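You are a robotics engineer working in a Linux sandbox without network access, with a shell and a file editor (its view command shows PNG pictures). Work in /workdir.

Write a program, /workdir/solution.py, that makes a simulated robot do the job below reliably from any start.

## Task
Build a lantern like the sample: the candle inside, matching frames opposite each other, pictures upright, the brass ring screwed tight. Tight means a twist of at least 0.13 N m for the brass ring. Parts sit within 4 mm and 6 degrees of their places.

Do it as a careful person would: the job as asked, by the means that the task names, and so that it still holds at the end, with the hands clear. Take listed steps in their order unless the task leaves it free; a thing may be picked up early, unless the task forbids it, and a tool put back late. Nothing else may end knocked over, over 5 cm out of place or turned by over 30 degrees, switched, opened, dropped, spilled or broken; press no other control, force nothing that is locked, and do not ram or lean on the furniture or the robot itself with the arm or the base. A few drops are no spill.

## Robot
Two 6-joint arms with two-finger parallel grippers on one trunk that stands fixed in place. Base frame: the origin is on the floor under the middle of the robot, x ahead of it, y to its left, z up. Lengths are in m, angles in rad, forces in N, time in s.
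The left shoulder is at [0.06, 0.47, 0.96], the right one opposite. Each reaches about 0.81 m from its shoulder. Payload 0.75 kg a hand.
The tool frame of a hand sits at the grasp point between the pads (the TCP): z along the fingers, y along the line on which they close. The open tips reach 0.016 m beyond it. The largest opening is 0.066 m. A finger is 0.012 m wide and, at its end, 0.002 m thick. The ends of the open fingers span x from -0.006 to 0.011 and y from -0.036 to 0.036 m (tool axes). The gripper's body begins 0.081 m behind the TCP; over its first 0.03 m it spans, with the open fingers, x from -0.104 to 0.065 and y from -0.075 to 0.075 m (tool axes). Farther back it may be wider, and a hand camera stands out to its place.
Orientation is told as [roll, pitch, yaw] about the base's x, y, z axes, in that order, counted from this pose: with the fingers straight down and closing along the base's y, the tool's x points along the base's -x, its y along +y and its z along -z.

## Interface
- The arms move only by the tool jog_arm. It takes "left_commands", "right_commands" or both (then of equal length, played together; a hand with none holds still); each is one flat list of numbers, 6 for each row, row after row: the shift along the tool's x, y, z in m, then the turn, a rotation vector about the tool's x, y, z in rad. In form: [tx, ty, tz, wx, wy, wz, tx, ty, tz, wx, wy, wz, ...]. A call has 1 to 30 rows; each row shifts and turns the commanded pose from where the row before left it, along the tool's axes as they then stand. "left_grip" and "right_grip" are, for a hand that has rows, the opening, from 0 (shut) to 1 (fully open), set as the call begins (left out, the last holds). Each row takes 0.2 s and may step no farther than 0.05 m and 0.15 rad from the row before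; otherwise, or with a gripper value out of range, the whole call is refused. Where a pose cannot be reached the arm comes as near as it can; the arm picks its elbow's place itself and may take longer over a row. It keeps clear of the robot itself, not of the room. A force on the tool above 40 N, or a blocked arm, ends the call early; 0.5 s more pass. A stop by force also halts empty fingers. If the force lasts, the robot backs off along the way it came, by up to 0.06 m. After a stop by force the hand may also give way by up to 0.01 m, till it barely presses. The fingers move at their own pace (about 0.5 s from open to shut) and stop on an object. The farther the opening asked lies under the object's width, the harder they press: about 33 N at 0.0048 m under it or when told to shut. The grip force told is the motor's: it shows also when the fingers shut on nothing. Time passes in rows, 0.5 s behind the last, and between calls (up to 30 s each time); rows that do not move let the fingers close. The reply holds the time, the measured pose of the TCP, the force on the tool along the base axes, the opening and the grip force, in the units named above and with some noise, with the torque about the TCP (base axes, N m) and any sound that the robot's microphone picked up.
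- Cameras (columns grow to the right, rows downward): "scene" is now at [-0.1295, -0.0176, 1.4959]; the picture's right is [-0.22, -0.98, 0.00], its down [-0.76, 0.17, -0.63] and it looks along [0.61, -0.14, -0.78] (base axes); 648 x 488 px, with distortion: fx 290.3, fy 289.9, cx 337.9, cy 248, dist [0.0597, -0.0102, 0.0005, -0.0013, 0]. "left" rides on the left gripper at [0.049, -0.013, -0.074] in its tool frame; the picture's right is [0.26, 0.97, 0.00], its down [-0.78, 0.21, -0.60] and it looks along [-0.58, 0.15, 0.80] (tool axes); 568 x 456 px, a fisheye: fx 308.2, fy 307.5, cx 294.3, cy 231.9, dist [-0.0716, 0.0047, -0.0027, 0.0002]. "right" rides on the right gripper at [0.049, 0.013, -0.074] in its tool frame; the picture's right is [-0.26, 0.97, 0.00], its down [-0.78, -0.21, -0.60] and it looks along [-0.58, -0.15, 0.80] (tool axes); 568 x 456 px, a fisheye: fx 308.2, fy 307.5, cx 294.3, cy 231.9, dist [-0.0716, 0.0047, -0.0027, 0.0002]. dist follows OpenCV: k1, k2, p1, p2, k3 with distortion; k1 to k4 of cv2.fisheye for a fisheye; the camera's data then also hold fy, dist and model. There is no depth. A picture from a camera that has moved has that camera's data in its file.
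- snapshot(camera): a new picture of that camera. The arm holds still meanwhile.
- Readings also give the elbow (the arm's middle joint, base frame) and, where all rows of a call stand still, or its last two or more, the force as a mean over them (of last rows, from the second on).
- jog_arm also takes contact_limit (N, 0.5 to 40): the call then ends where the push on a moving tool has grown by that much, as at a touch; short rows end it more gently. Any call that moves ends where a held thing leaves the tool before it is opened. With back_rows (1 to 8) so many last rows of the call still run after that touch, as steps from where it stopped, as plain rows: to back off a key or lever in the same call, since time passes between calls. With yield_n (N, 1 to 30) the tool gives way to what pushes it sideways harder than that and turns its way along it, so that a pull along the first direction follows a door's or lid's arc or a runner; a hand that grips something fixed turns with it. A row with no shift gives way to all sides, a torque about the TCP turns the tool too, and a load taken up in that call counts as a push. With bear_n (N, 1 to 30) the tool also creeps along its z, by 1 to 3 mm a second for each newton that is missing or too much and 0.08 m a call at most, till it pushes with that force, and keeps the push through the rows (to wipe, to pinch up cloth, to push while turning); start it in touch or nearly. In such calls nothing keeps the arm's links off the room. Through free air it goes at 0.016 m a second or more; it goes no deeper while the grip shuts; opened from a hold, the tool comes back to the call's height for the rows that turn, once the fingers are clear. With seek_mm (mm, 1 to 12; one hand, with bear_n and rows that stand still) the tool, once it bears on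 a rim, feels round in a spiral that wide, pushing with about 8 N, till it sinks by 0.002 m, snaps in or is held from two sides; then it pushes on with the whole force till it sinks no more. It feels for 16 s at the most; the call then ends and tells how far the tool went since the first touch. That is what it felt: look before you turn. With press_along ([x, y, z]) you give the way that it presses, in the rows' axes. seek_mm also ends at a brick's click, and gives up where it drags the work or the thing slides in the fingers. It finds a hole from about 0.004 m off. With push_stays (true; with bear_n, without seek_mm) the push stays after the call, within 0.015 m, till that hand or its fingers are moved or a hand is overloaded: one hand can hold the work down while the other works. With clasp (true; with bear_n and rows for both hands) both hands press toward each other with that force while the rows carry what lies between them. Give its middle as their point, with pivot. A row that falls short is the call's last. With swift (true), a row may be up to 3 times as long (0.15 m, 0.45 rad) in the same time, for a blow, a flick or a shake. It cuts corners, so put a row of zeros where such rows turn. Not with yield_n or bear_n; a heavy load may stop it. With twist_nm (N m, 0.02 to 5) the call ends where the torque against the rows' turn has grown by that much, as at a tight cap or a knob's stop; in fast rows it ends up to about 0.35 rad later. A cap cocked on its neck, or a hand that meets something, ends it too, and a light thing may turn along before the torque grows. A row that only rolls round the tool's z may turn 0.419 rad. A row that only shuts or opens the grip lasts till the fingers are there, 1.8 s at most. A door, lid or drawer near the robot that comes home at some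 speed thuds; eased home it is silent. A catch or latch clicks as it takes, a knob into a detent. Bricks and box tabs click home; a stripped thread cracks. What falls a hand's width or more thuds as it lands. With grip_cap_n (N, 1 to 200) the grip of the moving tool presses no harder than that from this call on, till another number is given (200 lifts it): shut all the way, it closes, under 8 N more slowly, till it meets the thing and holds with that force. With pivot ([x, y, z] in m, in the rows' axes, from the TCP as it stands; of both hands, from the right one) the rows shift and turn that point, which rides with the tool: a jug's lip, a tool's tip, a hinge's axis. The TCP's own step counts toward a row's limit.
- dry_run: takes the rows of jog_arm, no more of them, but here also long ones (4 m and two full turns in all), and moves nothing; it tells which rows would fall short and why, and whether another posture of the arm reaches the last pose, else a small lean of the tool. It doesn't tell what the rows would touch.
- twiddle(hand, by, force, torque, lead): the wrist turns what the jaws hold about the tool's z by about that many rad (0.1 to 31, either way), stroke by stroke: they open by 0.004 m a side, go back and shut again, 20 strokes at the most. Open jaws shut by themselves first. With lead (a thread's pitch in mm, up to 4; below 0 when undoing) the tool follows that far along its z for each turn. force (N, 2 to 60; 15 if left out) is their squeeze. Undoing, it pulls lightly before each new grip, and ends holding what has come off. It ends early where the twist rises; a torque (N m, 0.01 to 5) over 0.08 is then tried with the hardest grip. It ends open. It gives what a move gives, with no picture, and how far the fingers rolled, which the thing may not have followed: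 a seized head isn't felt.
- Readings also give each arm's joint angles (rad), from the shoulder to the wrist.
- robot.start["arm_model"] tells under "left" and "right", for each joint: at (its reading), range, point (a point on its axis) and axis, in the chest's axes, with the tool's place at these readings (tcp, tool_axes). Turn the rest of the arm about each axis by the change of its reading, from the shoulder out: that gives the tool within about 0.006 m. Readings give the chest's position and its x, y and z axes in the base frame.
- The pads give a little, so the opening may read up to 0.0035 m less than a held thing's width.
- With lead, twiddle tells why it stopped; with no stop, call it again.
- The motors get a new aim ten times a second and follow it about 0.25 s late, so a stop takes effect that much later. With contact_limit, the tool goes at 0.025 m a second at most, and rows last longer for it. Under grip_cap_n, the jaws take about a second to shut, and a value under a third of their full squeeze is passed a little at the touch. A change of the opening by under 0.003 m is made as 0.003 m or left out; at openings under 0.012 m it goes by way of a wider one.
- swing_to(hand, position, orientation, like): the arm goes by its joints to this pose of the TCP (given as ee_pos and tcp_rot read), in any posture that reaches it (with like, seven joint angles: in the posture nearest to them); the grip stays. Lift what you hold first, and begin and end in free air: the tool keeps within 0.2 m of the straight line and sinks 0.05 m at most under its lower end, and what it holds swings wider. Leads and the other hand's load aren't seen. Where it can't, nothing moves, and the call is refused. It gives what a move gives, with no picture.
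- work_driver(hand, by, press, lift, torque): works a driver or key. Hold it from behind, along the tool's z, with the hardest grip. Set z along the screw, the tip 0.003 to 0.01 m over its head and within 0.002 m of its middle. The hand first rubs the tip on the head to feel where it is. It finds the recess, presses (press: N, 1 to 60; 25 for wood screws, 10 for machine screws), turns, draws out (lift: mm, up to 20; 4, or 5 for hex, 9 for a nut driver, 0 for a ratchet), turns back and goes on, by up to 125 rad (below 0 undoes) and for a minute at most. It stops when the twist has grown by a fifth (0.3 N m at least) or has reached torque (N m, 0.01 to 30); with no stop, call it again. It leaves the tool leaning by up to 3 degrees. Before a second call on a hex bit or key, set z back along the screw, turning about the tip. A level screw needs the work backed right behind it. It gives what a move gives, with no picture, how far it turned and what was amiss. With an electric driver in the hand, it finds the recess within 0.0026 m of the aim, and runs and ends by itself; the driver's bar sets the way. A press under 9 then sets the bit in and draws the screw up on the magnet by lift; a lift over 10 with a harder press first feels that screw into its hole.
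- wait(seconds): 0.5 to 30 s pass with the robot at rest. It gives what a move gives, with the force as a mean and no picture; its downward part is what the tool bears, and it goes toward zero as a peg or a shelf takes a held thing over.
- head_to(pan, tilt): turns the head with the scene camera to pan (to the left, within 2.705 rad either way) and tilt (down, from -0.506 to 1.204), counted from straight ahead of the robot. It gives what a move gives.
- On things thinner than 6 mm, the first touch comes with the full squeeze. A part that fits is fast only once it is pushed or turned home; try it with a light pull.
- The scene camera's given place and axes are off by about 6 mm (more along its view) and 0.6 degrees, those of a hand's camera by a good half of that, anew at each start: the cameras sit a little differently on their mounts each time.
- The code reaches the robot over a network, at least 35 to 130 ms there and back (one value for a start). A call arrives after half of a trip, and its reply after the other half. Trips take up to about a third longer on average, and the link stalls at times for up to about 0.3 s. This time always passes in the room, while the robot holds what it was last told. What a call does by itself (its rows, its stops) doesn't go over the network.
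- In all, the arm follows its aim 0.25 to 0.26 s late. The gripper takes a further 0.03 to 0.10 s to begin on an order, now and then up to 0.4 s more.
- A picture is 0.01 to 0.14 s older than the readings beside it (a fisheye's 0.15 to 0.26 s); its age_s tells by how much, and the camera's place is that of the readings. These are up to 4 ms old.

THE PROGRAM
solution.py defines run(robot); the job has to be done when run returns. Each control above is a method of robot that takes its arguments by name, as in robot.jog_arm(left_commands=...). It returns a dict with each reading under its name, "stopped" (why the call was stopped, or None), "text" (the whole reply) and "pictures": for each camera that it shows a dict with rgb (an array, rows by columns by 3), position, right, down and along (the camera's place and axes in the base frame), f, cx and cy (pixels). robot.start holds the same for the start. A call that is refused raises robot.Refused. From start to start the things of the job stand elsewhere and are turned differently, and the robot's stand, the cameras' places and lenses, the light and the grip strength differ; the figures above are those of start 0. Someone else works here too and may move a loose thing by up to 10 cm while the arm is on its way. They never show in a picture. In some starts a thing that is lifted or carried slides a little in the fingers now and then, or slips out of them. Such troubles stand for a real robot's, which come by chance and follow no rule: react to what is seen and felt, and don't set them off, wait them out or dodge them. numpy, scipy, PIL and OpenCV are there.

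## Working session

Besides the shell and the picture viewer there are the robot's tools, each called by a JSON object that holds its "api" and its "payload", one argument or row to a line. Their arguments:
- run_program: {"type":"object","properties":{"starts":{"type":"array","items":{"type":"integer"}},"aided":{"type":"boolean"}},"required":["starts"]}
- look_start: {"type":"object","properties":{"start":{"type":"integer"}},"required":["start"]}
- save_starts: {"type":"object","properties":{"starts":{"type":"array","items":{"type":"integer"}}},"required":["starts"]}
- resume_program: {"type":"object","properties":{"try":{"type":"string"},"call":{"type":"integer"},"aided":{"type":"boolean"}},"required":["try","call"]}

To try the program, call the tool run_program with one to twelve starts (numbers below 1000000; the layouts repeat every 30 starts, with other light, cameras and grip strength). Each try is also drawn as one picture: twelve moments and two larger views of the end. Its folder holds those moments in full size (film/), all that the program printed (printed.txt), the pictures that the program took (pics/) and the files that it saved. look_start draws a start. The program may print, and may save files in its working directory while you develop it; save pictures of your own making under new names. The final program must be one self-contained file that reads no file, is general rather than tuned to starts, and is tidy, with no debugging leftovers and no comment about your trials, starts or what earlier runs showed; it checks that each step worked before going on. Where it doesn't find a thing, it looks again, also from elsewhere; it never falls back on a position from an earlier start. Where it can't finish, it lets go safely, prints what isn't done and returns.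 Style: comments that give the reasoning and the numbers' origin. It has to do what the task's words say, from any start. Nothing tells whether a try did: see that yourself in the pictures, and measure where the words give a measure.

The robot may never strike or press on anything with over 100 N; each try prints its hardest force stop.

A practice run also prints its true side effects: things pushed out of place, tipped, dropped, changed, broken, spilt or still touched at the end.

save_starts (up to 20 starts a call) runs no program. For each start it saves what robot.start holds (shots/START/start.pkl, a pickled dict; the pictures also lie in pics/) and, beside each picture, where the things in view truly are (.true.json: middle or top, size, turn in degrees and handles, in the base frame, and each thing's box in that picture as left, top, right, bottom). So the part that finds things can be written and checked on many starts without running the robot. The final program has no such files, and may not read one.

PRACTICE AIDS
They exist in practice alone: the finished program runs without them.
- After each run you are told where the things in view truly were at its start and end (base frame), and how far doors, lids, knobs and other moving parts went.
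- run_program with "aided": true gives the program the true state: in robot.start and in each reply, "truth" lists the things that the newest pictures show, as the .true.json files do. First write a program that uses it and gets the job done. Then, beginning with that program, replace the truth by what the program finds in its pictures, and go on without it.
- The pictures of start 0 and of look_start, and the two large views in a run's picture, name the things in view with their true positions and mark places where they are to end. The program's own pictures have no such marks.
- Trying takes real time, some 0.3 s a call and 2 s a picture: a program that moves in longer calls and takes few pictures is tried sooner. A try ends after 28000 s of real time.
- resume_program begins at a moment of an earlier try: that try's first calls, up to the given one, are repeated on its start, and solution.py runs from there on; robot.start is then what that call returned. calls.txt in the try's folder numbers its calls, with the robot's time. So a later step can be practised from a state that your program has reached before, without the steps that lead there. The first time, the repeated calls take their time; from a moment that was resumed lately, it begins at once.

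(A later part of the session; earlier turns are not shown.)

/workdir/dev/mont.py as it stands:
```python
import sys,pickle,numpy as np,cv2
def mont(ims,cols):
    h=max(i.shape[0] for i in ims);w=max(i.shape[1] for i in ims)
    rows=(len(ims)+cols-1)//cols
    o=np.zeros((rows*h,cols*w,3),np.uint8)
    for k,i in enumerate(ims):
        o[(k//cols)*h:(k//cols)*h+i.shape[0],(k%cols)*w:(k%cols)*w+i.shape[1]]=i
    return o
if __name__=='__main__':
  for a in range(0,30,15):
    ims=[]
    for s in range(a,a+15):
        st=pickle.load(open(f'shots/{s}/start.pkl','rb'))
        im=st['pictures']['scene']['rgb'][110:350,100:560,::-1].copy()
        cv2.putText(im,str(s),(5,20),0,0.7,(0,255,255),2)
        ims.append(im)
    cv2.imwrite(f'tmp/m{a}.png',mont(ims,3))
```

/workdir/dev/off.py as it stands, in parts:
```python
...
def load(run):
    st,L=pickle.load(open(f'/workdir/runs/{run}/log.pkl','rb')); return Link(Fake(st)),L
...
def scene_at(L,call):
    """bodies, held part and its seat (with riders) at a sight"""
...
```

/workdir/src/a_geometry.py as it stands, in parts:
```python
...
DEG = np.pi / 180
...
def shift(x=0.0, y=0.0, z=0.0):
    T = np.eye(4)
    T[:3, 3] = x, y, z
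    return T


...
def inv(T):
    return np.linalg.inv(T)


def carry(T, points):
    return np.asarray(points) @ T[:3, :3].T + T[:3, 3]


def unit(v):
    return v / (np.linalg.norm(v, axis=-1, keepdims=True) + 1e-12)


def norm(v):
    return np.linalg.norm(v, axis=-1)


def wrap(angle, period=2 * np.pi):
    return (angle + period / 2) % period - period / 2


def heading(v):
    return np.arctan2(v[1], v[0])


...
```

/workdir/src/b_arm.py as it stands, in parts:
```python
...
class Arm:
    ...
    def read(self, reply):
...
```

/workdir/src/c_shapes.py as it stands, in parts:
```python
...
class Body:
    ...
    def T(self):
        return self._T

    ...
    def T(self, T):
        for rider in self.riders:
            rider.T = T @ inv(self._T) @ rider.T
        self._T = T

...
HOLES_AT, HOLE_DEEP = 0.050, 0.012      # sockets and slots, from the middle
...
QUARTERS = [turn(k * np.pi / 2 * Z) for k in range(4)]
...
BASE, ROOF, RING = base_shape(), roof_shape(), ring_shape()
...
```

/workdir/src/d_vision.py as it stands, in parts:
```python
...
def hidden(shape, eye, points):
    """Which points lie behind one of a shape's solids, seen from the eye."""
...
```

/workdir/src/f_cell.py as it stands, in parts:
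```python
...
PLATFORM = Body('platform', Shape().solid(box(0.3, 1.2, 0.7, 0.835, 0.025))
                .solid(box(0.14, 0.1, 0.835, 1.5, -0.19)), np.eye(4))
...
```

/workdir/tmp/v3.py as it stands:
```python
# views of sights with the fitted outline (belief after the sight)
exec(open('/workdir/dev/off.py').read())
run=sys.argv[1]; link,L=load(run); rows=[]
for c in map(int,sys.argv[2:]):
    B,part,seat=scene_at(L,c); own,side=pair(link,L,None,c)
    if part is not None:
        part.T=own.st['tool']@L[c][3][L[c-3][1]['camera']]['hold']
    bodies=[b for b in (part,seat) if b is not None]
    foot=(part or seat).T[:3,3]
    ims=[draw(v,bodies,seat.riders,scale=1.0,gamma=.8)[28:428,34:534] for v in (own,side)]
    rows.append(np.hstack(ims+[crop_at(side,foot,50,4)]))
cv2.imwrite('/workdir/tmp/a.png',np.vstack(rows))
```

```bash
cd /workdir && cat src/c_shapes.py src/a_geometry.py; sed -n 705,716p runs/022_start105/calls.txt | cut -c1-150; ls runs/022_start105/pics | tail -12
```

```text
# ------------------------------------------------------------------ shapes

def box(length, width, low, high, x=0.0, y=0.0):
    return [(x + i * length / 2, y + j * width / 2, z)
            for i in (-1, 1) for j in (-1, 1) for z in (low, high)]


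class Shape:
    """A rigid model: convex solids, which hide and block, and points along
    its edges, which are sought in pictures. Each point has the way its edge
    runs, the normals of the two faces that meet there, and a colour. A point
    with a radius lies on the centre line of a round part instead."""

    def __init__(self):
        self.solids, self.corners, self.colours = [], [], []
        self.points = np.zeros((0, 13))
        self.dots = np.zeros((0, 3))        # along the solids' edges

    def point(self, at, along, first, second, colour, radius=0.0):
        self.points = np.vstack([self.points,
                                 np.r_[at, along, first, second, radius]])
        self.colours.append(colour)

    def edge(self, a, b, first, second, colour, radius=0.0, pitch=4 * MM):
        a, b = np.array(a), np.array(b)
        inset = 2.5 * MM / norm(b - a)          # blur rounds the corners off
        for s in np.linspace(inset, 1 - inset, int(norm(b - a) / pitch) + 1):
            self.point(a + s * (b - a), unit(b - a), first, second, colour,
                       radius)

    def solid(self, corners, colour=None):
        hull = ConvexHull(corners)
        self.corners.append(np.array(corners))
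        # The planes of its bounding box tell the gap off a sharp edge better.
        bounds = np.column_stack([np.vstack([np.eye(3), -np.eye(3)]),
                                  np.r_[-hull.max_bound, hull.min_bound]])
        self.solids.append(np.unique(
            np.vstack([hull.equations, bounds]).round(6) + 0.0, axis=0))
        normals = hull.equations[:, :3]
        for i, others in enumerate(hull.neighbors):
            for k, j in enumerate(others):
                if i < j and normals[i] @ normals[j] < 0.99:
                    a, b = hull.points[np.delete(hull.simplices[i], k)]
                    self.dots = np.vstack([self.dots, np.linspace(
                        a, b, int(norm(b - a) / 0.015) + 2)])
                    if colour and norm(b - a) > 7 * MM:
                        self.edge(a, b, normals[i], normals[j], colour)
        self.dots = np.unique(self.dots.round(5), axis=0)
        self.middle = self.dots.mean(axis=0)
        self.radius = norm(self.dots - self.middle).max()
        return self

    def outside(self, points):
        """How far the nearest point lies outside (less, off a corner)."""
        return min((planes[:, :3] @ points.T + planes[:, 3:]).max(0).min()
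                   for planes in self.solids)

    def hole(self, T, length, width, colour):
        """The rim of an oblong hole in the face that is T's x-y plane."""
        corners = carry(T, [(i * length / 2, j * width / 2, 0) for i, j in
                            ((-1, -1), (1, -1), (1, 1), (-1, 1))])
        for a, b in zip(corners, np.roll(corners, -1, axis=0)):
            self.edge(a, b, T[:3, 2], np.cross(T[:3, 2], unit(b - a)), colour)

    def rim(self, radius, z, face, outward, colour):
        for angle in np.arange(32) * np.pi / 16:
            out = level(angle)
            self.point(radius * out + z * Z, np.cross(Z, out), face * Z,
                       outward * out, colour)

    def cylinder(self, radius, low, high, colour, top_colour, bevel=0.0):
        self.solid([radius * level(angle) + z * Z for z in (low, high)
                    for angle in np.arange(12) * np.pi / 6])
        self.rim(radius, low, -1, 1, colour)
        self.rim(radius - bevel, high, 1, 1, top_colour)
        for side in (-1, 1):
            self.edge(low * Z, high * Z, Z, Z, colour, side * radius, 2 * MM)
        return self

    def add(self, other, T):
        for corners in other.corners:
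            self.solid(carry(T, corners))
        points = other.points.copy()
        for k in range(0, 12, 3):
            points[:, k:k + 3] = points[:, k:k + 3] @ T[:3, :3].T
        points[:, :3] += T[:3, 3]
        self.points = np.vstack([self.points, points])
        self.colours += other.colours
        return self


class Body:
    """A shape at a pose. Its doubt is the spread of the twist, in its own
    axes, by which that pose may be wrong."""

    def __init__(self, name, shape, T, doubt=None):
        self.name, self.shape, self.doubt = name, shape, doubt
        self.riders = []        # the bodies that stand in it and move with it
        self.support = 0.0      # the share of its edges that a fit has found
        self.relabel(T)

    def relabel(self, T):
        """Call another of a symmetrical body's equal poses its own."""
        self._T = T

    @property
    def T(self):
        return self._T

    @T.setter
    def T(self, T):
        for rider in self.riders:
            rider.T = T @ inv(self._T) @ rider.T
        self._T = T

    def whole(self, doubt):
        """This body and its riders as one."""
        shape = Shape().add(self.shape, np.eye(4))
        for rider in self.riders:
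            shape.add(rider.shape, inv(self.T) @ rider.T)
        return Body(self.name, shape, self.T, doubt)

    def gap(self, other):
        """About how far two bodies are apart; below 0 if they overlap."""
        a, b = self.shape, other.shape
        apart = (norm(carry(self.T, a.middle) - carry(other.T, b.middle))
                 - a.radius - b.radius)
        if apart > 0.04:
            return apart
        T = inv(self.T) @ other.T
        return min(a.outside(carry(T, b.dots)),
                   b.outside(carry(inv(T), a.dots)))


# The parts' measures (m), taken from close pictures. Each has its origin in
# the middle of its underside.
TABLE, TRAY_FLOOR = 0.75, 0.756
BASE_SIDE, BASE_HIGH = 0.136, 0.026
HOLES_AT, HOLE_DEEP = 0.050, 0.012      # sockets and slots, from the middle
POST_SIDE, POST_LONG = 0.016, 0.116
FRAME_WIDE, FRAME_THICK, FRAME_LONG = 0.076, 0.012, 0.114
CANDLE_RADIUS, CANDLE_LONG = 0.019, 0.060
WINDOW, WINDOW_AT = (0.056, 0.086), 0.061
CAP_SIDE, CAP_TOP, STUD_TOP = 0.0357, 0.0578, 0.066
EAVE_AT, CAP_AT, SKIRT_DEEP = 0.0128, 0.0388, 0.008
NUT_RADIUS, NUT_HIGH = 0.012, 0.011
EYE_AT, EYE_RADIUS, WIRE_RADIUS = 0.0295, 0.015, 0.0028
QUARTERS = [turn(k * np.pi / 2 * Z) for k in range(4)]
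HALVES = QUARTERS[::2]


def base_shape():
    shape = Shape().solid(box(BASE_SIDE, BASE_SIDE, 0, BASE_HIGH), 'wood')
    for quarter in QUARTERS:
        shape.hole(quarter @ shift(HOLES_AT, HOLES_AT, BASE_HIGH),
                   0.0167, 0.0167, 'wood')
        shape.hole(quarter @ shift(0, HOLES_AT, BASE_HIGH),
                   0.0767, 0.0127, 'wood')
    shape.rim(0.0196, BASE_HIGH, 1, -1, 'wood')
    return shape


def chamfered(length, width, high):
    """A bar whose ends taper by 1 mm a side over their last 2 mm."""
    return (box(length, width, 2 * MM, high - 2 * MM)
            + box(length - 2 * MM, width - 2 * MM, 0, high))


def frame_shape(colour):
    """Four rails round a clear pane, whose picture hides its middle."""
    whole = Shape().solid(chamfered(FRAME_WIDE, FRAME_THICK, FRAME_LONG), colour)
    shape = Shape()
    shape.points, shape.colours = whole.points, whole.colours
    low, high = WINDOW_AT + np.array([-0.5, 0.5]) * WINDOW[1]
    rail = (FRAME_WIDE - WINDOW[0]) / 2
    for side in (-1, 1):
        shape.hole(shift(0, side * FRAME_THICK / 2, WINDOW_AT)
                   @ turn(-side * np.pi / 2 * X), *WINDOW, colour)
        shape.solid(box(rail, FRAME_THICK, 1 * MM, FRAME_LONG - 1 * MM,
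                        side * (FRAME_WIDE - rail) / 2))
    for ends in ((1 * MM, low), (high, FRAME_LONG - 1 * MM)):
        shape.solid(box(FRAME_WIDE, FRAME_THICK, *ends))
    return shape.solid(box(0.036, 1 * MM, low + 0.02, high - 0.02))


def roof_shape():
    shape = Shape().solid(box(0.146, 0.146, EAVE_AT, EAVE_AT)
                          + box(CAP_SIDE, CAP_SIDE, CAP_AT, CAP_AT), 'red')
    shape.solid(box(0.136, 0.136, 0, EAVE_AT + 1 * MM), 'red')     # the skirt
    shape.solid(box(CAP_SIDE, CAP_SIDE, CAP_AT, CAP_TOP), 'white')
    return shape.solid(box(0.004, 0.004, CAP_TOP, STUD_TOP))


def ring_shape():
    """An eye nut: the eye stands on the nut, in the x-z plane."""
    shape = Shape().cylinder(NUT_RADIUS, 0, NUT_HIGH, 'yellow', 'brass')
    for angle in np.linspace(-70, 250, 28) * DEG:
        out = np.array([np.cos(angle), 0, np.sin(angle)])
        for side in (-1, 1):
            shape.point(EYE_AT * Z + EYE_RADIUS * out, np.cross(Y, out), Z, Z,
                        'brass', side * WIRE_RADIUS)
    # The eye hides nothing of itself, so its solid is a mere leaf.
    return shape.solid([EYE_AT * Z + side * 0.2 * MM * Y
                        + (EYE_RADIUS + WIRE_RADIUS) * level(angle)[[0, 2, 1]]
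                        for angle in np.arange(8) * np.pi / 4
                        for side in (-1, 1)])


def finger_shape(width):
    """The fingers in the tool frame, so far apart. Their measures (mm), and
    those of the rest of the hand, are from the other hand's pictures."""
    shape = Shape()
    for side in (-1, 1):
        shape.solid([(x * MM, side * (width / 2 + y * MM), z * MM)
                     for xs, ys, z in (((-4, 9), (0, 2), 16),
                                       ((-23, 27), (1, 25), -42),
                                       ((-17, 21), (3, 27), -81))
                     for x in xs for y in ys])
    return shape


@functools.lru_cache(None)
def hand_shape(width):
    """The fingers with the rail, the camera, the bracket and the wrist."""
    shape = finger_shape(width)
    for length, wide, low, high, x in ((58, 146, -102, -81, -1),
                                       (28, 52, -88, -66, 52),
                                       (80, 50, -137, -95, -70),
                                       (66, 66, -225, -102, 0)):
        shape.solid(np.array(box(length, wide, low, high, x)) * MM)
    return shape


BASE, ROOF, RING = base_shape(), roof_shape(), ring_shape()
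POST = Shape().solid(chamfered(POST_SIDE, POST_SIDE, POST_LONG), 'red')
FRAMES = {colour: frame_shape(colour) for colour in ('white', 'green')}
CANDLE = Shape().cylinder(CANDLE_RADIUS, 0, CANDLE_LONG, 'tan', 'cream', 1 * MM)
# The sample is known by its roof, which its pedestal lifts to this height.
SAMPLE_ROOF = 0.898
SAMPLE = (Shape().add(ROOF, np.eye(4)).add(RING, shift(z=CAP_TOP))
          .solid(box(0.14, 0.14, TABLE - SAMPLE_ROOF, 0)))
FOREARM_SHAPE = Shape().solid(box(0.07, 0.07, -0.03, FOREARM))
BOARD = Shape().solid(box(0.19, 0.21, 0, 0.018))
# The board's x runs from the frames to the posts, its y along their rows.
POST_PLACES = [shift(0.058, k * 0.052, 0.007) for k in (-1.5, -0.5, 0.5, 1.5)]
FRAME_PLACES = [shift(-0.093) @ place for place in POST_PLACES]

import collections
import functools
import itertools

import cv2
import numpy as np
from scipy.optimize import least_squares
from scipy.spatial import ConvexHull
from scipy.spatial.transform import Rotation

MM = 0.001
DEG = np.pi / 180
X, Y, Z = np.eye(3)


class Trouble(Exception):
    """A step did not work; the message says what was seen or felt."""


# ---------------------------------------------------------------- geometry
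# A pose is a 4 x 4 matrix; a twist is a shift and a rotation vector.

def shift(x=0.0, y=0.0, z=0.0):
    T = np.eye(4)
    T[:3, 3] = x, y, z
    return T


def turn(vector):
    T = np.eye(4)
    T[:3, :3] = cv2.Rodrigues(np.asarray(vector, float))[0]
    return T


def frame(origin, x, y, z):
    T = shift(*origin)
    T[:3, :3] = np.column_stack([x, y, z])
    return T


def twist(six):
    return shift(*six[:3]) @ turn(six[3:])


def twist_of(T):
    return np.r_[T[:3, 3], Rotation.from_matrix(T[:3, :3]).as_rotvec()]


def inv(T):
    return np.linalg.inv(T)


def carry(T, points):
    return np.asarray(points) @ T[:3, :3].T + T[:3, 3]


def unit(v):
    return v / (np.linalg.norm(v, axis=-1, keepdims=True) + 1e-12)


def norm(v):
    return np.linalg.norm(v, axis=-1)


def wrap(angle, period=2 * np.pi):
    return (angle + period / 2) % period - period / 2


def heading(v):
    return np.arctan2(v[1], v[0])


def level(azimuth):
    return np.array([np.cos(azimuth), np.sin(azimuth), 0.0])


def standing(position, yaw):
    return shift(*position) @ turn(yaw * Z)


def spun(T, degrees):
    """A pose, turned about the plumb line by each of some angles."""
    return [standing(T[:3, 3], angle * DEG) @ shift(*-T[:3, 3]) @ T
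            for angle in degrees]


def lean_of(T):
    """The angle between a thing's own z and the vertical."""
    return np.arccos(np.clip(T[2, 2], -1, 1))


def pointing(position, azimuth, tilt):
    """A tool pose with level jaws: the fingers point down, tilted towards
    the azimuth, and the hand's camera is on the side that they come from."""
    return standing(position, azimuth) @ turn((np.pi - tilt) * Y)

705 1038.7 s jog_arm
706 1039.7 s jog_arm
707 1041.5 s jog_arm
708 1047.0 s jog_arm
709 1051.7 s jog_arm
710 1052.9 s wait
711 1053.1 s snapshot
712 1054.2 s wait
713 1054.3 s snapshot
714 1055.7 s jog_arm
715 1060.6 s jog_arm
716 1062.0 s jog_arm
820_left.json
820_left.png
822_right.json
822_right.png
829_right.json
829_right.png
832_right.json
832_right.png
838_left.json
838_left.png
840_right.json
840_right.png
```

```bash
cd /workdir && python3 tmp/v3.py 022_start105 713 && cp tmp/a.png tmp/a1.png && python3 tmp/v3.py 022_start113 538 && python3 -c "
import cv2,numpy as np
a=cv2.imread('tmp/a1.png');b=cv2.imread('tmp/a.png');cv2.imwrite('tmp/a.png',np.vstack([a,b]))"
```

```text
(no output)
```

View /workdir/tmp/a.png

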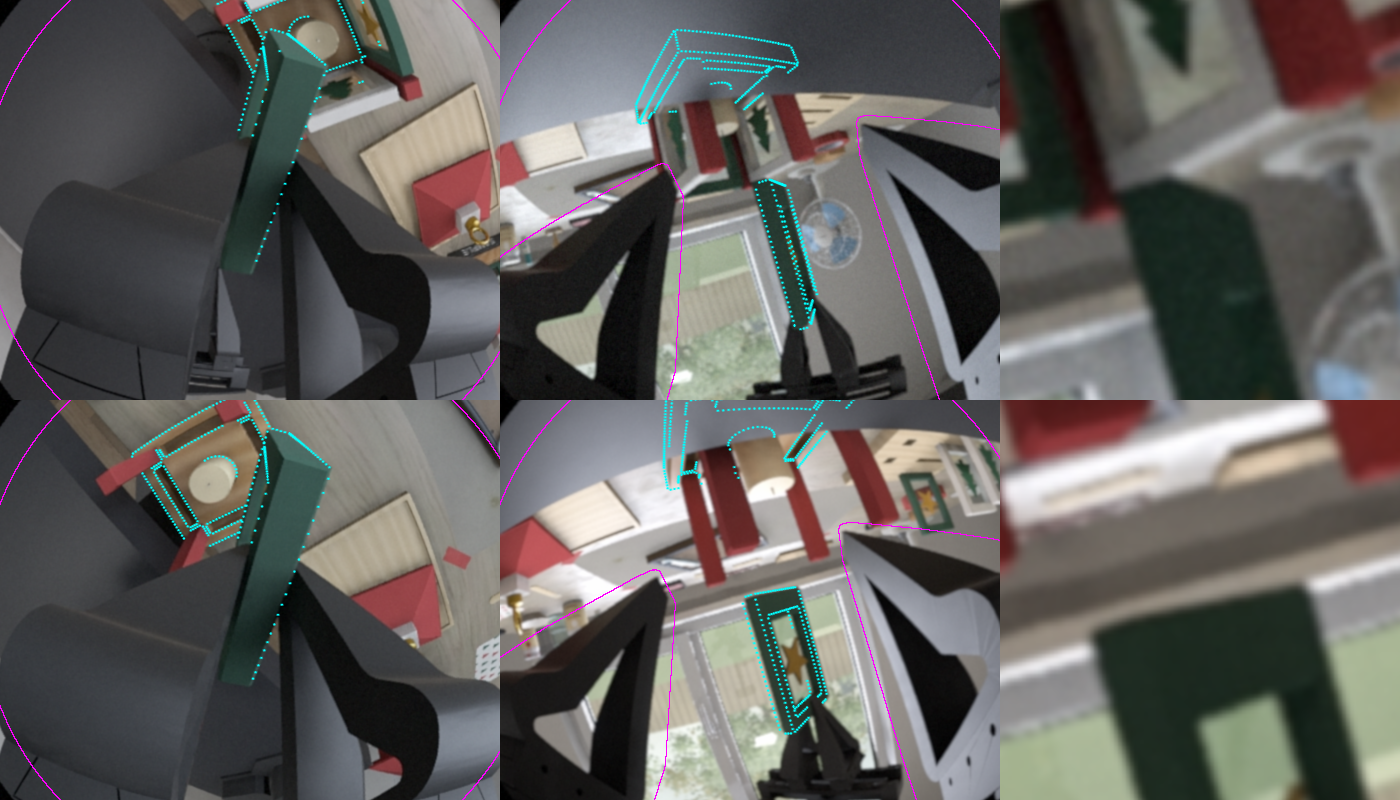

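```bash
cd /workdir && cat dev/fr.py; cat dev/dryall.sh; cat dev/dry.py 2>/dev/null | head -120; ls dev tmp | head -120
```

```text
import sys,glob,re
import numpy as np
rows={}
for d in sorted(sum((glob.glob(f'/workdir/runs/{r}_start*') for r in sys.argv[1:]),[])):
    k=-1;cur=None;ok=True
    for l in open(d+'/notes.txt'):
        w=l.replace('[',' ').replace(']',' ').split()
        if len(w)<2: continue
        if w[1]=='=====':
            cur=None
            if w[3]=='frame' and ok: k+=1; cur=[d.split('start')[1]+w[4][0]+w[6]]; rows.setdefault(k,[]).append(cur)
            ok=True
        elif w[1]=='TROUBLE' and k>=0: ok=False; cur and cur.append('T')
        elif cur is None: pass
        elif w[1]=='sight' and len(cur)<9: cur.append(f'{float(w[2])*100:.0f}({float(w[3]):.0f},{float(w[7]):.0f})')
        elif w[1]=='hover' and len(cur)<9: cur[-1]+='.'
        elif w[1]=='jiggled' and len(cur)<9: cur[-1]+='j'
for k in rows:
    print('side',(3,0,2,1,9)[min(k,4)])
    for r in rows[k]: print('  ',*r)
cd /workdir; (python3 dev/dry.py $(seq 0 14) > tmp/d1.txt 2>&1 & python3 dev/dry.py $(seq 15 29) > tmp/d2.txt 2>&1; wait); cat tmp/d1.txt tmp/d2.txt
# dry run of solution.py on the kinematic fake, with vision replaced by the truth
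import os,sys,traceback; sys.path.insert(0,'/workdir/dev'); os.makedirs(f'/workdir/tmp/dry{sys.argv[1]}',exist_ok=True); os.chdir(f'/workdir/tmp/dry{sys.argv[1]}')
exec(open('/workdir/dev/off.py').read()); import fake
for s in map(int,sys.argv[1:]):
    ns={}; exec(compile(open('/workdir/solution.py').read(),'solution.py','exec'),ns); seen=set(); rng=np.random.default_rng(s); S=s; s%=30
    def find_(views,body,*a,**k):
        n={'base':'lantern base','board':'slotted board','roof':'lantern roof','candle':'cream candle','ring':'brass ring','sample':'sample lantern'}.get(body.name)
        body.support=1
        if n and n not in seen:
            seen.add(n)
            if n=='sample lantern':
                try: body.T=TT(one(s,n),.897)
                except IndexError: body.T=TT(one(s,'lantern roof'),.897); body.T=shift(y=-.2)@body.T@turn(rng.uniform(0,2)*Z)
            elif n=='brass ring':
                t=one(s,n); body.T=standing(t['centre'],t['yaw']*DEG)@turn(t['tilt']*DEG*X)@shift(z=-.0237)
            else: body.T=TT(one(s,n),.756 if n in('lantern roof','cream candle') else .75) if s!=27 or n!='slotted board' else standing((.49,.2,.75),-1.57)
        elif n=='brass ring' and 5*DEG<lean_of(body.T)<30*DEG: body.T=standing((*body.T[:2,3],.756),heading(body.T[:,0]))
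        elif 'frame' in body.name and not ns['CELL'][0].things: body.support=1-.5*((len(ns['CELL'][0].board.riders)<6)!=('white' in body.name))
        return np.eye(12)*1e-4
    ns['find']=find_; ns['fit']=lambda v,b,*a,**k: [find_(v,x) for x in b][0]
    ns['View'].spots=lambda self,c,h:[np.array(one(s,'brass ring')['centre']) if 'brass ring' not in seen else ns['CELL'][0].ring.T[:3,3]]
    ns['Arm'].band=lambda self,q:(np.zeros(6),np.zeros(6)); ns['STIFFNESS']=1e9; ns['save_log']=lambda r:0
    ns['Survey'].add=lambda self,arm,base,*a: setattr(self,'b',base); ns['Survey'].base=lambda self:self.b; ns['Survey'].agrees=lambda *a:True; ns['scan']=lambda *a:[]
    t0=time.time(); R=fake.Robot(s,ns,None); R.turn_left=rng.uniform(2,2.5)*2*np.pi
    take=ns['Job'].take
    def take_(self,arm,thing,grip,jaws,*a): R.want=jaws.least+.002; return take(self,arm,thing,grip,jaws,*a)
    ns['Job'].take=take_
    roll=ns['Arm'].roll
    def roll_(self,angle):
        R.turn_left-=angle; roll(self,angle); self.torque=np.array([0,0,.5*(R.turn_left<0)])
    ns['Arm'].roll=roll_
    try: ns['run'](R)
    except Exception: traceback.print_exc()
    print(S,'calls',R.n,round(time.time()-t0,1),' '.join(l.split('=====')[1].strip().replace('tilt ','').replace(' 0 0',' 0').replace('left','L').replace('right','R').replace('white ','').replace('green ','').replace('frame','f').replace('post','p')+',' for l in open(ns['_notes'].name) if '=====' in l),flush=True)
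dev:
bench.py
bench_make.py
dbg.py
dry.py
dryall.sh
e1.py
e10.py
e11.py
e12.py
e2.py
e3.py
e4.py
e5.py
e6.py
e7.py
e8.py
e9.py
ed.py
fake.py
fit0.py
fr.py
kin0.py
m.py
mk.sh
mont.py
n.sh
off.py
restore.py
setup.py
st.py
summ.py
tune.py
vis0.py
xk.py
xlib.py

tmp:
R.npy
a.png
a1.png
b.png
b3.py
bench_017_start31.pkl
bench_017_start33.pkl
bench_017_start34.pkl
bench_017_start35.pkl
bench_018_start31.pkl
bench_018_start35.pkl
bench_018_start38.pkl
bench_018_start40.pkl
d1.txt
d2.txt
dry0
dry10
dry11
dry13
dry15
dry2
dry20
dry21
dry22
dry24
dry25
dry27
dry3
dry4
dry5
dry6
dry8
l.txt
log.pkl
m0.png
m15.png
notes.txt
o4.pkl
p.py
t.py
t1.py
t2.py
t3.py
v.py
v1.py
v2.py
v3.py
v4.py
v5.py
v6.py
v7.py
w.py
x.pkl
```

```bash
cd /workdir && cat > tmp/w2.py <<'E'
# per frame insertion: observer geometry, share of the base hidden by the platform
exec(open('/workdir/dev/off.py').read())
import re
for d in sorted(sum((glob.glob(f'/workdir/runs/{r}_start*') for r in sys.argv[1:]),[])):
    run=d.split('/')[-1]; link,L=load(run); out=[]; cur=None; k=-1
    for l in open(d+'/notes.txt'):
        w=l.replace('[',' ').replace(']',' ').split()
        if len(w)<2: continue
        if w[1]=='=====':
            cur=None
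            if w[3]=='frame': cur=dict(s=[],h=w[4][0]+w[6],n=0,T=0); out.append(cur)
        elif cur is not None:
            if w[1]=='sight': cur['s'].append((int(w[0]),float(w[2]),float(w[9])))
            if w[1]=='hover': cur['n']+=1
            if w[1]=='TROUBLE': cur['T']+=1; cur.setdefault('tc',int(w[0]))
    txt=[]
    for o in out:
        c=o['s'][0][0] if o['s'] else o.get('tc',0)-1
        if c<=0 or 'things' not in L[c-1][3]: continue
        B,part,seat=scene_at(L,c); h=L[c-1][1]['camera']; e=L[c-1][3][h]; cam=(e['tool']@e['mount'])[:3,3]
        if part is None: continue
        rel=(inv(seat.T)@part.T)[:2,3]; side=int(round(heading(rel)/(np.pi/2))-1)%4
        goal=seat.T@QUARTERS[side]@shift(0,HOLES_AT,.014); dd=carry(goal,.05*Z)-cam
        P=carry(seat.T,BASE.points[:,:3]); P=P[P[:,2]>.77]; hid=hidden(PLATFORM.shape,cam,P).mean()
        a=wrap(heading(dd)-heading(goal[:3,1]),np.pi)/DEG; a2=wrap(heading(dd)-heading(part.T[:3,1]),np.pi)/DEG
        txt.append(f"s{side}{o['h']:4s} az{a:4.0f}/{a2:4.0f} sl{np.arccos(-unit(dd)[2])/DEG:3.0f} d{norm(dd)*1e3:3.0f} h{hid*100:3.0f} b{np.mean([s[2] for s in o['s']] or [0])*100:3.0f} n{o['n']}{'T'*min(o['T'],1)}")
    print(run[2]+run[-3:],f'x{seat.T[0,3]*1e3:.0f}',' | '.join(txt[:4]))
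E
python3 tmp/w2.py 021 022
```

```text
1100 x367 s3l15  az  62/  22 sl 57 d301 h  0 b 81 n1 | s0l0   az -22/  19 sl 48 d362 h  0 b 74 n4 | s2l15  az -26/  14 sl 60 d301 h  0 b 66 n1 | s1l0   az  71/ -69 sl 60 d331 h  0 b 67 n3
1101 x300 s3l15  az  67/  27 sl 57 d300 h  0 b 84 n1 | s0l0   az -16/ -56 sl 60 d316 h  0 b 71 n1T | s0l0   az -16/ -15 sl 54 d300 h  0 b 79 n1 | s2l15  az -19/  21 sl 54 d331 h  0 b 69 n1
1102 x391 s3l35  az  58/  18 sl 45 d318 h  0 b 75 n1 | s0l15  az -25/  15 sl 48 d347 h  0 b 78 n1 | s2l35  az -31/  10 sl 48 d363 h  0 b 74 n1 | s1l15  az  67/  27 sl 56 d287 h  0 b 72 n5
1103 x277 s3l10  az  69/  29 sl 57 d299 h  0 b 82 n1 | s0l0   az -14/  27 sl 57 d297 h  0 b 80 n1 | s2l15  az -17/  23 sl 48 d342 h  0 b 71 n1 | s1l0   az  80/  40 sl 54 d343 h  0 b 69 n4
1104 x399 s3l15  az  61/  21 sl 57 d316 h  0 b 77 n3T | s3l20  az  62/  22 sl 56 d301 h  0 b 77 n8T
1105 x264 s3l0   az  73/ -67 sl 60 d332 h  0 b 77 n3 | s0l0   az -11/ -51 sl 57 d301 h  0 b 74 n4 | s2l0   az -13/  27 sl 54 d331 h  0 b 69 n1 | s1l0   az  83/ -56 sl 57 d332 h  2 b 64 n4
1106 x280 s3l15  az  69/  29 sl 56 d301 h  0 b 80 n1 | s0l0   az -14/ -54 sl 56 d316 h  0 b 78 n2 | s2l15  az -18/  22 sl 51 d347 h  0 b 71 n1 | s1l0   az  80/ -60 sl 53 d361 h  0 b 69 n3T
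1107 x267 s3l15  az  69/  29 sl 56 d287 h  0 b 82 n1 | s0l0   az -14/ -54 sl 56 d302 h  0 b 78 n1 | s2l20  az -17/  23 sl 50 d318 h  0 b 72 n1 | s1l0   az  80/  40 sl 54 d347 h  1 b 68 n8
1108 x267 
1109 x297 s3l0   az  58/  18 sl 52 d344 h  0 b 85 n5 | s0l0   az -15/  25 sl 45 d376 h  0 b 81 n1 | s2l0   az -18/  22 sl 57 d300 h  0 b 73 n1 | s1l0   az  78/ -62 sl 57 d344 h  0 b 72 n1
1110 x423 s3l40  az  55/  15 sl 48 d273 h  0 b 80 n1 | s0l15  az -28/  12 sl 54 d315 h  0 b 77 n1 | s2l40  az -14/  27 sl 45 d331 h  0 b 71 n1 | s1l20  az  63/  24 sl 57 d286 h  0 b 71 n1
1111 x261 s3l20  az  67/  27 sl 54 d316 h  0 b 77 n1 | s0l10  az -15/  25 sl 56 d317 h  0 b 74 n1 | s2r25  az  18/ -22 sl 60 d271 h  0 b 51 n1 | s1l10  az  79/  39 sl 51 d347 h  4 b 61 n8
2104 x405 s3l20  az  20/ -20 sl 62 d288 h  0 b 80 n1 | s0l0   az -20/ -60 sl 59 d286 h  0 b 77 n1 | s2l20  az -20/  20 sl 56 d302 h  0 b 66 n1 | s1l0   az  20/ -20 sl 60 d286 h  0 b 65 n2
2105 x265 s3l0   az  21/  61 sl 63 d315 h 37 b 63 n3 | s0l0   az -10/ -50 sl 57 d301 h  0 b 75 n1 | s2l0   az -13/  27 sl 51 d346 h  0 b 70 n1 | s1l0   az  40/  80 sl 66 d285 h 61 b  0 n0T
2108 x277 s3l0   az  20/ -19 sl 61 d284 h 12 b 75 n1 | s0l0   az -12/  28 sl 58 d298 h  0 b 76 n1 | s2l0   az -15/  26 sl 57 d300 h  0 b 65 n2 | s1l0   az  20/ -20 sl 49 d342 h 24 b 58 n0T
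2112 x417 s3l25  az  19/ -20 sl 66 d271 h  0 b 80 n1 | s0l10  az -20/  20 sl 60 d285 h  0 b 73 n2 | s2l25  az -20/  20 sl 60 d286 h  0 b 68 n1 | s1l10  az  19/ -21 sl 60 d285 h  0 b 67 n1
2113 x275 s3l0   az  20/  61 sl 69 d284 h 39 b  0 n0T
2114 x335 s3l10  az  19/ -20 sl 64 d285 h  0 b 84 n1 | s0l0   az -16/ -56 sl 58 d313 h  0 b 80 n1 | s2l10  az -19/  21 sl 61 d297 h  0 b 68 n1 | s1l0   az  20/  60 sl 64 d313 h  2 b 63 n1
2115 x335 
2116 x275 s3l0   az  20/  60 sl 69 d285 h 39 b 60 n3 | s0l0   az -13/ -53 sl 57 d318 h  0 b 79 n1T
2117 x428 s3l25  az  20/ -20 sl 63 d286 h  0 b 79 n2 | s0l10  az -20/  21 sl 60 d302 h  0 b 73 n1 | s2l25  az -20/  20 sl 57 d301 h  0 b 68 n1 | s1l10  az  20/ -19 sl 62 d270 h  0 b 67 n1
2118 x268 s3l0   az  20/ -20 sl 60 d280 h 22 b 73 n1 | s0l0   az -11/  29 sl 57 d299 h  0 b 77 n1 | s2l0   az -13/  27 sl 57 d300 h  0 b 69 n1T | s2l0   az -13/  27 sl 57 d297 h  0 b 68 n1
2137 x266 s3l15  az  20/ -20 sl 59 d301 h 29 b 65 n2 | s0l0   az -14/ -54 sl 56 d302 h  0 b 76 n1 | s2l15  az -17/  23 sl 48 d363 h  0 b 70 n1 | s1l0   az  20/ -20 sl 56 d302 h 45 b  0 n0T
2141 x258 s3l20  az  19/ -20 sl 51 d345 h 23 b 67 n4 | s0l10  az -16/  24 sl 57 d299 h  0 b 76 n1 | s2r25  az  20/ -20 sl 57 d300 h  0 b 66 n1 | s1l10  az  19/ -20 sl 63 d271 h 64 b  0 n0T
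```

```bash
cd /workdir && cat > tmp/s1.py <<'E'
exec(open('/workdir/dev/off.py').read())
for run,a,b in (('022_start115',533,541),('022_start116',625,632)):
    link,L=load(run)
    for c in range(a,b):
        n,k,r,st=L[c-1]; e=st['left']
        rows=len(k.get('left_commands',[]))//6
        print(c,n,rows,r.get('time_s'),(e['tool']@e['hold'])[:3,3]*1e3,r.get('left_gripper_width'),r.get('left_finger_force'),r.get('left_ft_force'),r.get('stopped'))
        if r.get('stopped'): print([l for l in r['text'].split('\n') if not l.startswith(('left_', 'right_', 'chest', 'head', 'time'))])
E
python3 tmp/s1.py; grep -l "left the tool" runs/*/notes.txt; grep -h "left the tool" runs/*/notes.txt | cut -c1-200 | tail -20; grep -c "thud" runs/02*/notes.txt | grep -v ":0"
```

```text
533 snapshot 0 None [374.57 270.54 815.87] None None None None
534 jog_arm 5 773.3 [376.09 268.81 796.76] 0.0338 0.1 [1.5, -2.3, 3.5] None
535 jog_arm 5 775.0 [375.85 271.13 776.1 ] 0.0338 0.1 [0.7, -2.1, 3.6] None
536 jog_arm 4 776.4 [374.82 270.26 768.73] 0.0338 0.1 [2.8, 0.0, 3.5] None
537 jog_arm 1 777.5 [374.58 270.39 768.53] 0.011 24.8 [2.2, -0.5, 8.3] None
538 jog_arm 6 779.3 [374.13 272.64 774.52] 0.012 0.1 [-0.2, 1.0, -4.2] None
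539 jog_arm 22 781.5 [375.31 268.55 852.27] 0.0 19.8 [2.2, -0.9, 1.2] stopped in row 5 (left hand): the held thing left the tool; the commanded pose is now the measured one
["left joints allow a turn about the tool's z of: [2.094, -4.014]", 'stopped in row 5 (left hand): the held thing left the tool; the commanded pose is now the measured one']
540 jog_arm 4 783.0 [377.38 267.52 886.97] 0.0 19.6 [-0.5, 0.9, -4.3] None
625 jog_arm 3 930.7 [282.23  88.04 786.41] 0.0109 33.0 [-1.3, 2.5, 0.6] None
626 jog_arm 3 932.0 [283.09  87.9  783.91] 0.0109 33.5 [0.5, -1.2, 2.6] None
627 jog_arm 2 933.0 [283.22  88.03 778.79] 0.0109 33.1 [-0.5, -1.0, 2.2] None
628 jog_arm 6 934.9 [283.05  88.68 771.51] 0.0109 33.1 [-1.2, 0.9, 1.4] None
629 jog_arm 8 937.2 [283.49  87.89 766.88] 0.0109 33.1 [-0.1, -1.2, 1.1] None
630 jog_arm 5 938.9 [283.44  86.07 765.38] 0.0 25.7 [-0.9, 4.3, -0.6] stopped in row 4 (left hand): the held thing left the tool; the commanded pose is now the measured one
["left joints allow a turn about the tool's z of: [4.014, -1.92]", 'stopped in row 4 (left hand): the held thing left the tool; the commanded pose is now the measured one']
631 jog_arm 27 945.0 [283.11  83.44 894.16] 0.0 26.0 [1.2, 0.2, -3.3] None
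runs/016_start30/notes.txt
runs/017_start34/notes.txt
runs/020_start45/notes.txt
runs/021_start100/notes.txt
runs/021_start105/notes.txt
runs/022_start115/notes.txt
runs/022_start116/notes.txt
[277]   !! jog_arm ["right joints allow a turn about the tool's z of: [4.189, -1.92]", 'stopped in row 7 (right hand): the held thing left the tool; the commanded pose is now the measured one']
[175]   !! jog_arm ["right joints allow a turn about the tool's z of: [3.491, -2.443]", 'stopped in row 3 (right hand): the held thing left the tool; the commanded pose is now the measured one']
[138]   !! jog_arm ["right joints allow a turn about the tool's z of: [3.665, -2.269]", 'stopped in row 3 (right hand): the held thing left the tool; the commanded pose is now the measured one']
[362]   !! jog_arm ["right joints allow a turn about the tool's z of: [4.014, -1.92]", 'stopped in row 1 (right hand): the held thing left the tool; the commanded pose is now the measured one']
[137]   !! jog_arm ["right joints allow a turn about the tool's z of: [3.665, -2.269]", 'stopped in row 3 (right hand): the held thing left the tool; the commanded pose is now the measured one']
[539]   !! jog_arm ["left joints allow a turn about the tool's z of: [2.094, -4.014]", 'stopped in row 5 (left hand): the held thing left the tool; the commanded pose is now the measured one']
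[630]   !! jog_arm ["left joints allow a turn about the tool's z of: [4.014, -1.92]", 'stopped in row 4 (left hand): the held thing left the tool; the commanded pose is now the measured one']
runs/021_start104/notes.txt:1
```

```bash
cd /workdir && ls runs/022_start115/pics | awk -F_ '$1>=530 && $1<=575' | grep png | tr '\n' ' '; sed -n '/===== green\|===== white/,$p' runs/022_start115/notes.txt | head -30 | cut -c1-170; ls runs/022_start115
```

```text
531_right.png 541_left.png 543_right.png 548_left.png 558_left.png 560_right.png 564_left.png 566_right.png [528] ===== green frame left tilt 0 0
[533] match board 0.69 [ 0.02  0.16 -0.48 -0.81 -5.07 -1.77]
[533] match green frame 0.73 [ 0.09  0.15  0.    0.5  -1.18  0.1 ]
[536] take miss [ 1.22 -0.07  0.55  1.03  1.8  -0.55]
[537] width 0.011 24.8
[538] lifted [-0.38  0.47 -1.55] [-0.2  1.  -4.2]
[539]   !! jog_arm ["left joints allow a turn about the tool's z of: [2.094, -4.014]", 'stopped in row 5 (left hand): the held thing left the tool; the commanded pose is 
[539] no way left [0.38 0.27 0.97] [-0.57  0.09  1.77 -0.    1.28  0.97] 39:load-green frame -> [0.33 0.03 1.02] [-1.02  0.62  0.8   0.    1.72  1.42] 20:load-post
[539]     ['39:load-green frame', '39:load-green frame', '32:load-white frame', '32:load-white frame', '22:load-post', '20:load-post', '20:load-post', '20:load-post']
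[539]     ['39:load-green frame', '39:load-green frame', '53:load-green frame', '52:load-board', '50:load-board', '55:load-board', '68:load-board', '68:load-post', '71:lo
[539]     ['39:load-green frame', '39:load-green frame', '41:load-board', '88:load-board', '112:load-board', '109:load-board', '113:load-board', '123:load-board', '130:lo
[539] TROUBLE the left arm was stopped on its way
[546] match green frame 0.34 [359.62 285.43 851.47]
[549] match green frame 0.34 [363.72 314.09 851.25]
[552] match green frame 0.21 [342.8  275.91 851.46]
[555] match green frame 0.42 [355.72 278.37 851.71]
[558] match green frame 0.3 [355.86 277.34 851.14]
[561] match green frame 0.4 [362.33 290.71 850.02]
[564] match green frame 0.37 [347.92 293.59 851.27]
[564] TROUBLE the green frame is not to be seen
[568] match green frame 0.41 [360.34 285.37 851.65]
[571] match green frame 0.3 [368.29 296.85 851.7 ]
[574] match green frame 0.19 [342.73 275.98 851.89]
[577] match green frame 0.46 [355.9  277.93 851.71]
[580] match green frame 0.31 [356.02 275.59 851.11]
[583] match green frame 0.33 [362.52 302.12 851.99]
[586] match green frame 0.42 [348.21 277.6  851.28]
[586] TROUBLE the green frame is not to be seen
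[590] match green frame 0.39 [360.32 285.38 851.19]
[593] match green frame 0.29 [368.37 296.22 851.83]
calls.txt
film
film.png
log.pkl
notes.txt
pics
printed.txt
solution.py
```

```bash
cd /workdir && cat > tmp/s2.py <<'E'
import glob,pickle,sys,numpy as np,re
for d in sorted(sum((glob.glob(f'/workdir/runs/{r}_start*') for r in sys.argv[1:]),[])):
    try: st,L=pickle.load(open(d+'/log.pkl','rb'))
    except Exception: continue
    shut={'left':None,'right':None}; ev=[]
    for i,(n,k,r,s) in enumerate(L):
        for h in shut:
            g=k.get(h+'_grip')
            if g is not None: shut[h]=(r.get('time_s') if g==0 else None)
            elif shut[h] and h+'_finger_force' in r and r[h+'_finger_force']<8:
                ev.append(f"{i+1}{h[0]} t+{r['time_s']-shut[h]:.0f} w{r[h+'_gripper_width']*1e3:.1f} f{r[h+'_finger_force']}")
    sl=[];name=''
    for l in open(d+'/notes.txt'):
        w=l.replace('[',' ').replace(']',' ').split()
        if len(w)>2 and w[1]=='=====': name=w[2]; j=0
        if len(w)>8 and w[1]=='sight':
            j+=1
            if abs(float(w[5]))>3.5: sl.append(f'{name[:2]}#{j}:{float(w[5]):.0f}')
    print(d[-12:],ev,' '.join(sl))
E
python3 tmp/s2.py 019 020 021 022
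```

```text
/019_start41 [] 
/019_start42 [] 
/019_start43 [] 
/019_start44 ['304r t+1 w5.8 f5.9', '305r t+2 w5.8 f5.2', '306r t+3 w5.8 f6.0', '307r t+4 w5.8 f6.3', '308r t+5 w5.8 f5.7', '309r t+6 w5.8 f5.7', '310r t+8 w5.8 f5.0', '311r t+8 w5.8 f6.1', '312r t+10 w5.8 f5.6', '313r t+10 w5.8 f5.6', '314r t+12 w5.8 f5.4', '315r t+13 w5.8 f5.6', '316r t+14 w5.8 f5.5', '317r t+15 w5.8 f5.8', '318r t+16 w5.8 f5.3', '319r t+17 w5.8 f5.4', '320r t+18 w5.8 f5.7', '321r t+19 w5.8 f5.5'] ca#4:4 wh#2:-5 wh#1:-4 wh#4:-25
/019_start45 [] 
/019_start46 ['95r t+2 w37.3 f1.0'] 
/019_start47 [] 
/019_start50 [] 
/020_start45 [] wh#4:-4
/020_start57 ['315r t+1 w5.9 f5.3', '316r t+3 w5.9 f5.2', '317r t+4 w5.9 f5.6', '318r t+5 w5.9 f5.8', '319r t+6 w5.9 f4.9', '320r t+7 w5.9 f5.5', '321r t+8 w5.6 f5.3', '322r t+9 w5.6 f4.7', '323r t+10 w5.6 f5.0', '324r t+10 w5.6 f5.7', '325r t+12 w5.6 f4.9', '326r t+12 w5.6 f5.3', '327r t+13 w5.6 f5.1', '328r t+14 w5.6 f5.7', '329r t+15 w5.6 f4.7', '330r t+16 w5.6 f5.0', '331r t+18 w5.6 f5.0'] 
/020_start60 [] gr#1:-4 wh#3:4 ro#1:-5
/020_start64 [] 
/020_start67 ['310r t+1 w5.8 f4.2', '311r t+3 w5.8 f4.2', '312r t+4 w5.8 f4.2', '313r t+5 w5.8 f3.8', '314r t+6 w5.8 f4.6', '315r t+6 w5.8 f5.0', '316r t+8 w5.8 f4.7', '317r t+9 w5.8 f4.8', '318r t+10 w5.8 f4.4', '319r t+11 w5.8 f4.3', '320r t+12 w5.8 f4.5', '321r t+12 w5.8 f4.3', '322r t+14 w5.8 f4.1', '323r t+14 w5.8 f4.7', '324r t+16 w5.8 f4.5', '325r t+16 w5.8 f3.4', '326r t+18 w5.8 f4.3', '368r t+1 w5.8 f4.1', '369r t+2 w5.8 f3.5', '370r t+4 w5.8 f3.5', '371r t+4 w5.8 f3.6', '372r t+6 w5.8 f3.3', '373r t+6 w5.8 f3.4', '374r t+8 w5.8 f2.9', '375r t+8 w5.8 f3.8', '376r t+9 w5.8 f3.4', '377r t+10 w5.8 f3.8', '378r t+11 w5.8 f3.4', '379r t+12 w5.8 f3.3', '380r t+13 w5.8 f3.4', '381r t+14 w5.8 f3.5', '382r t+15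 w5.8 f3.1', '383r t+16 w5.8 f3.0', '384r t+18 w5.8 f3.3'] 
/020_start72 [] ro#1:-4
/020_start74 [] ca#4:5
/020_start80 [] 
021_start100 [] 
021_start101 [] wh#2:5
021_start102 [] gr#6:4
021_start103 [] gr#3:-6 gr#1:-9
021_start104 [] ca#4:4 gr#1:11 gr#4:6
021_start105 [] ca#4:4 gr#3:-6 wh#1:-6 wh#4:-5 gr#6:4 ro#8:-4
021_start106 [] gr#6:6
021_start107 [] gr#7:5
021_start108 [] 
021_start109 [] ca#1:-19 po#1:-4 gr#4:-6 wh#1:4
021_start110 [] 
021_start111 ['139r t+3 w5.5 f6.6', '140r t+6 w5.5 f6.4', '141r t+12 w5.5 f7.1', '142r t+13 w5.5 f7.0', '144r t+14 w5.5 f7.2', '146r t+17 w5.5 f7.3', '147r t+18 w5.5 f6.9', '148r t+19 w5.5 f6.7', '150r t+20 w5.5 f6.9', '152r t+22 w5.5 f7.2', '153r t+23 w5.5 f6.8', '154r t+24 w5.5 f6.2', '155r t+26 w5.5 f7.1', '156r t+28 w5.5 f6.7', '158r t+29 w5.5 f6.4', '160r t+31 w5.5 f6.6', '161r t+32 w5.5 f6.6', '162r t+33 w5.5 f7.2', '163r t+34 w5.5 f6.4', '164r t+36 w5.5 f6.5', '165r t+37 w5.5 f7.7', '166r t+38 w5.5 f6.9', '167r t+39 w5.5 f7.1', '168r t+40 w5.5 f6.8', '169r t+41 w5.8 f7.1', '170r t+42 w5.8 f7.0', '171r t+43 w5.8 f7.1', '172r t+44 w5.8 f6.8', '173r t+45 w5.5 f6.7', '174r t+46 w5.5 f6.9', '175r t+47 w5.5 f7.2', '176r t+48 w5.5 f6.6', '177r t+49 w5.5 f6.9', '178r t+50 w5.5 f6.3', '179r t+51 w5.5 f6.2', '180r t+52 w5.5 f6.7', '181r t+54 w5.5 f6.9', '182r t+55 w5.5 f7.2', '183r t+56 w5.5 f6.4'] wh#3:5
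022_start104 [] wh#3:-4 wh#1:4
022_start105 [] ca#4:4 gr#5:4 wh#4:-5
022_start108 [] wh#5:-4
022_start112 [] ri#1:4
022_start113 [] ca#4:5
022_start114 ['225r t+1 w5.7 f5.9', '226r t+2 w5.7 f6.2', '227r t+3 w5.7 f6.6', '228r t+4 w5.7 f6.6', '229r t+5 w5.7 f6.4', '230r t+6 w5.7 f5.8', '231r t+7 w5.7 f6.3', '232r t+8 w5.7 f6.7', '233r t+9 w5.7 f6.8', '234r t+10 w5.7 f6.0', '235r t+11 w5.7 f6.1', '236r t+12 w5.7 f6.8', '237r t+13 w5.7 f6.0', '238r t+14 w5.7 f6.2', '239r t+15 w5.7 f6.7', '240r t+16 w5.7 f6.5', '241r t+18 w5.7 f6.1'] ca#4:4 gr#1:-6
022_start115 ['538l t+2 w12.0 f0.1'] 
022_start116 [] wh#1:-14
022_start117 [] ca#4:5
022_start118 [] wh#4:-4 ro#1:-5
022_start137 [] 
022_start141 [] 
```

```bash
cd /workdir && cp -r src bak/src_022
cat > tmp/e.py <<'E'
exec(open('/workdir/dev/ed.py').read())
F,G,H='f_cell','g_scout','h_job'
E
cat dev/ed.py
```

```text
def sub(f,a,b):
    s=open('/workdir/src/'+f).read(); assert s.count(a)==1,(f,a,s.count(a)); open('/workdir/src/'+f,'w').write(s.replace(a,b))
def between(f,a,b,new):
    s=open('/workdir/src/'+f).read(); assert s.count(a)==1,(f,a,s.count(a)); i=s.index(a); j=s.index(b,i) if b else len(s); open('/workdir/src/'+f,'w').write(s[:i]+new+s[j:])
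```

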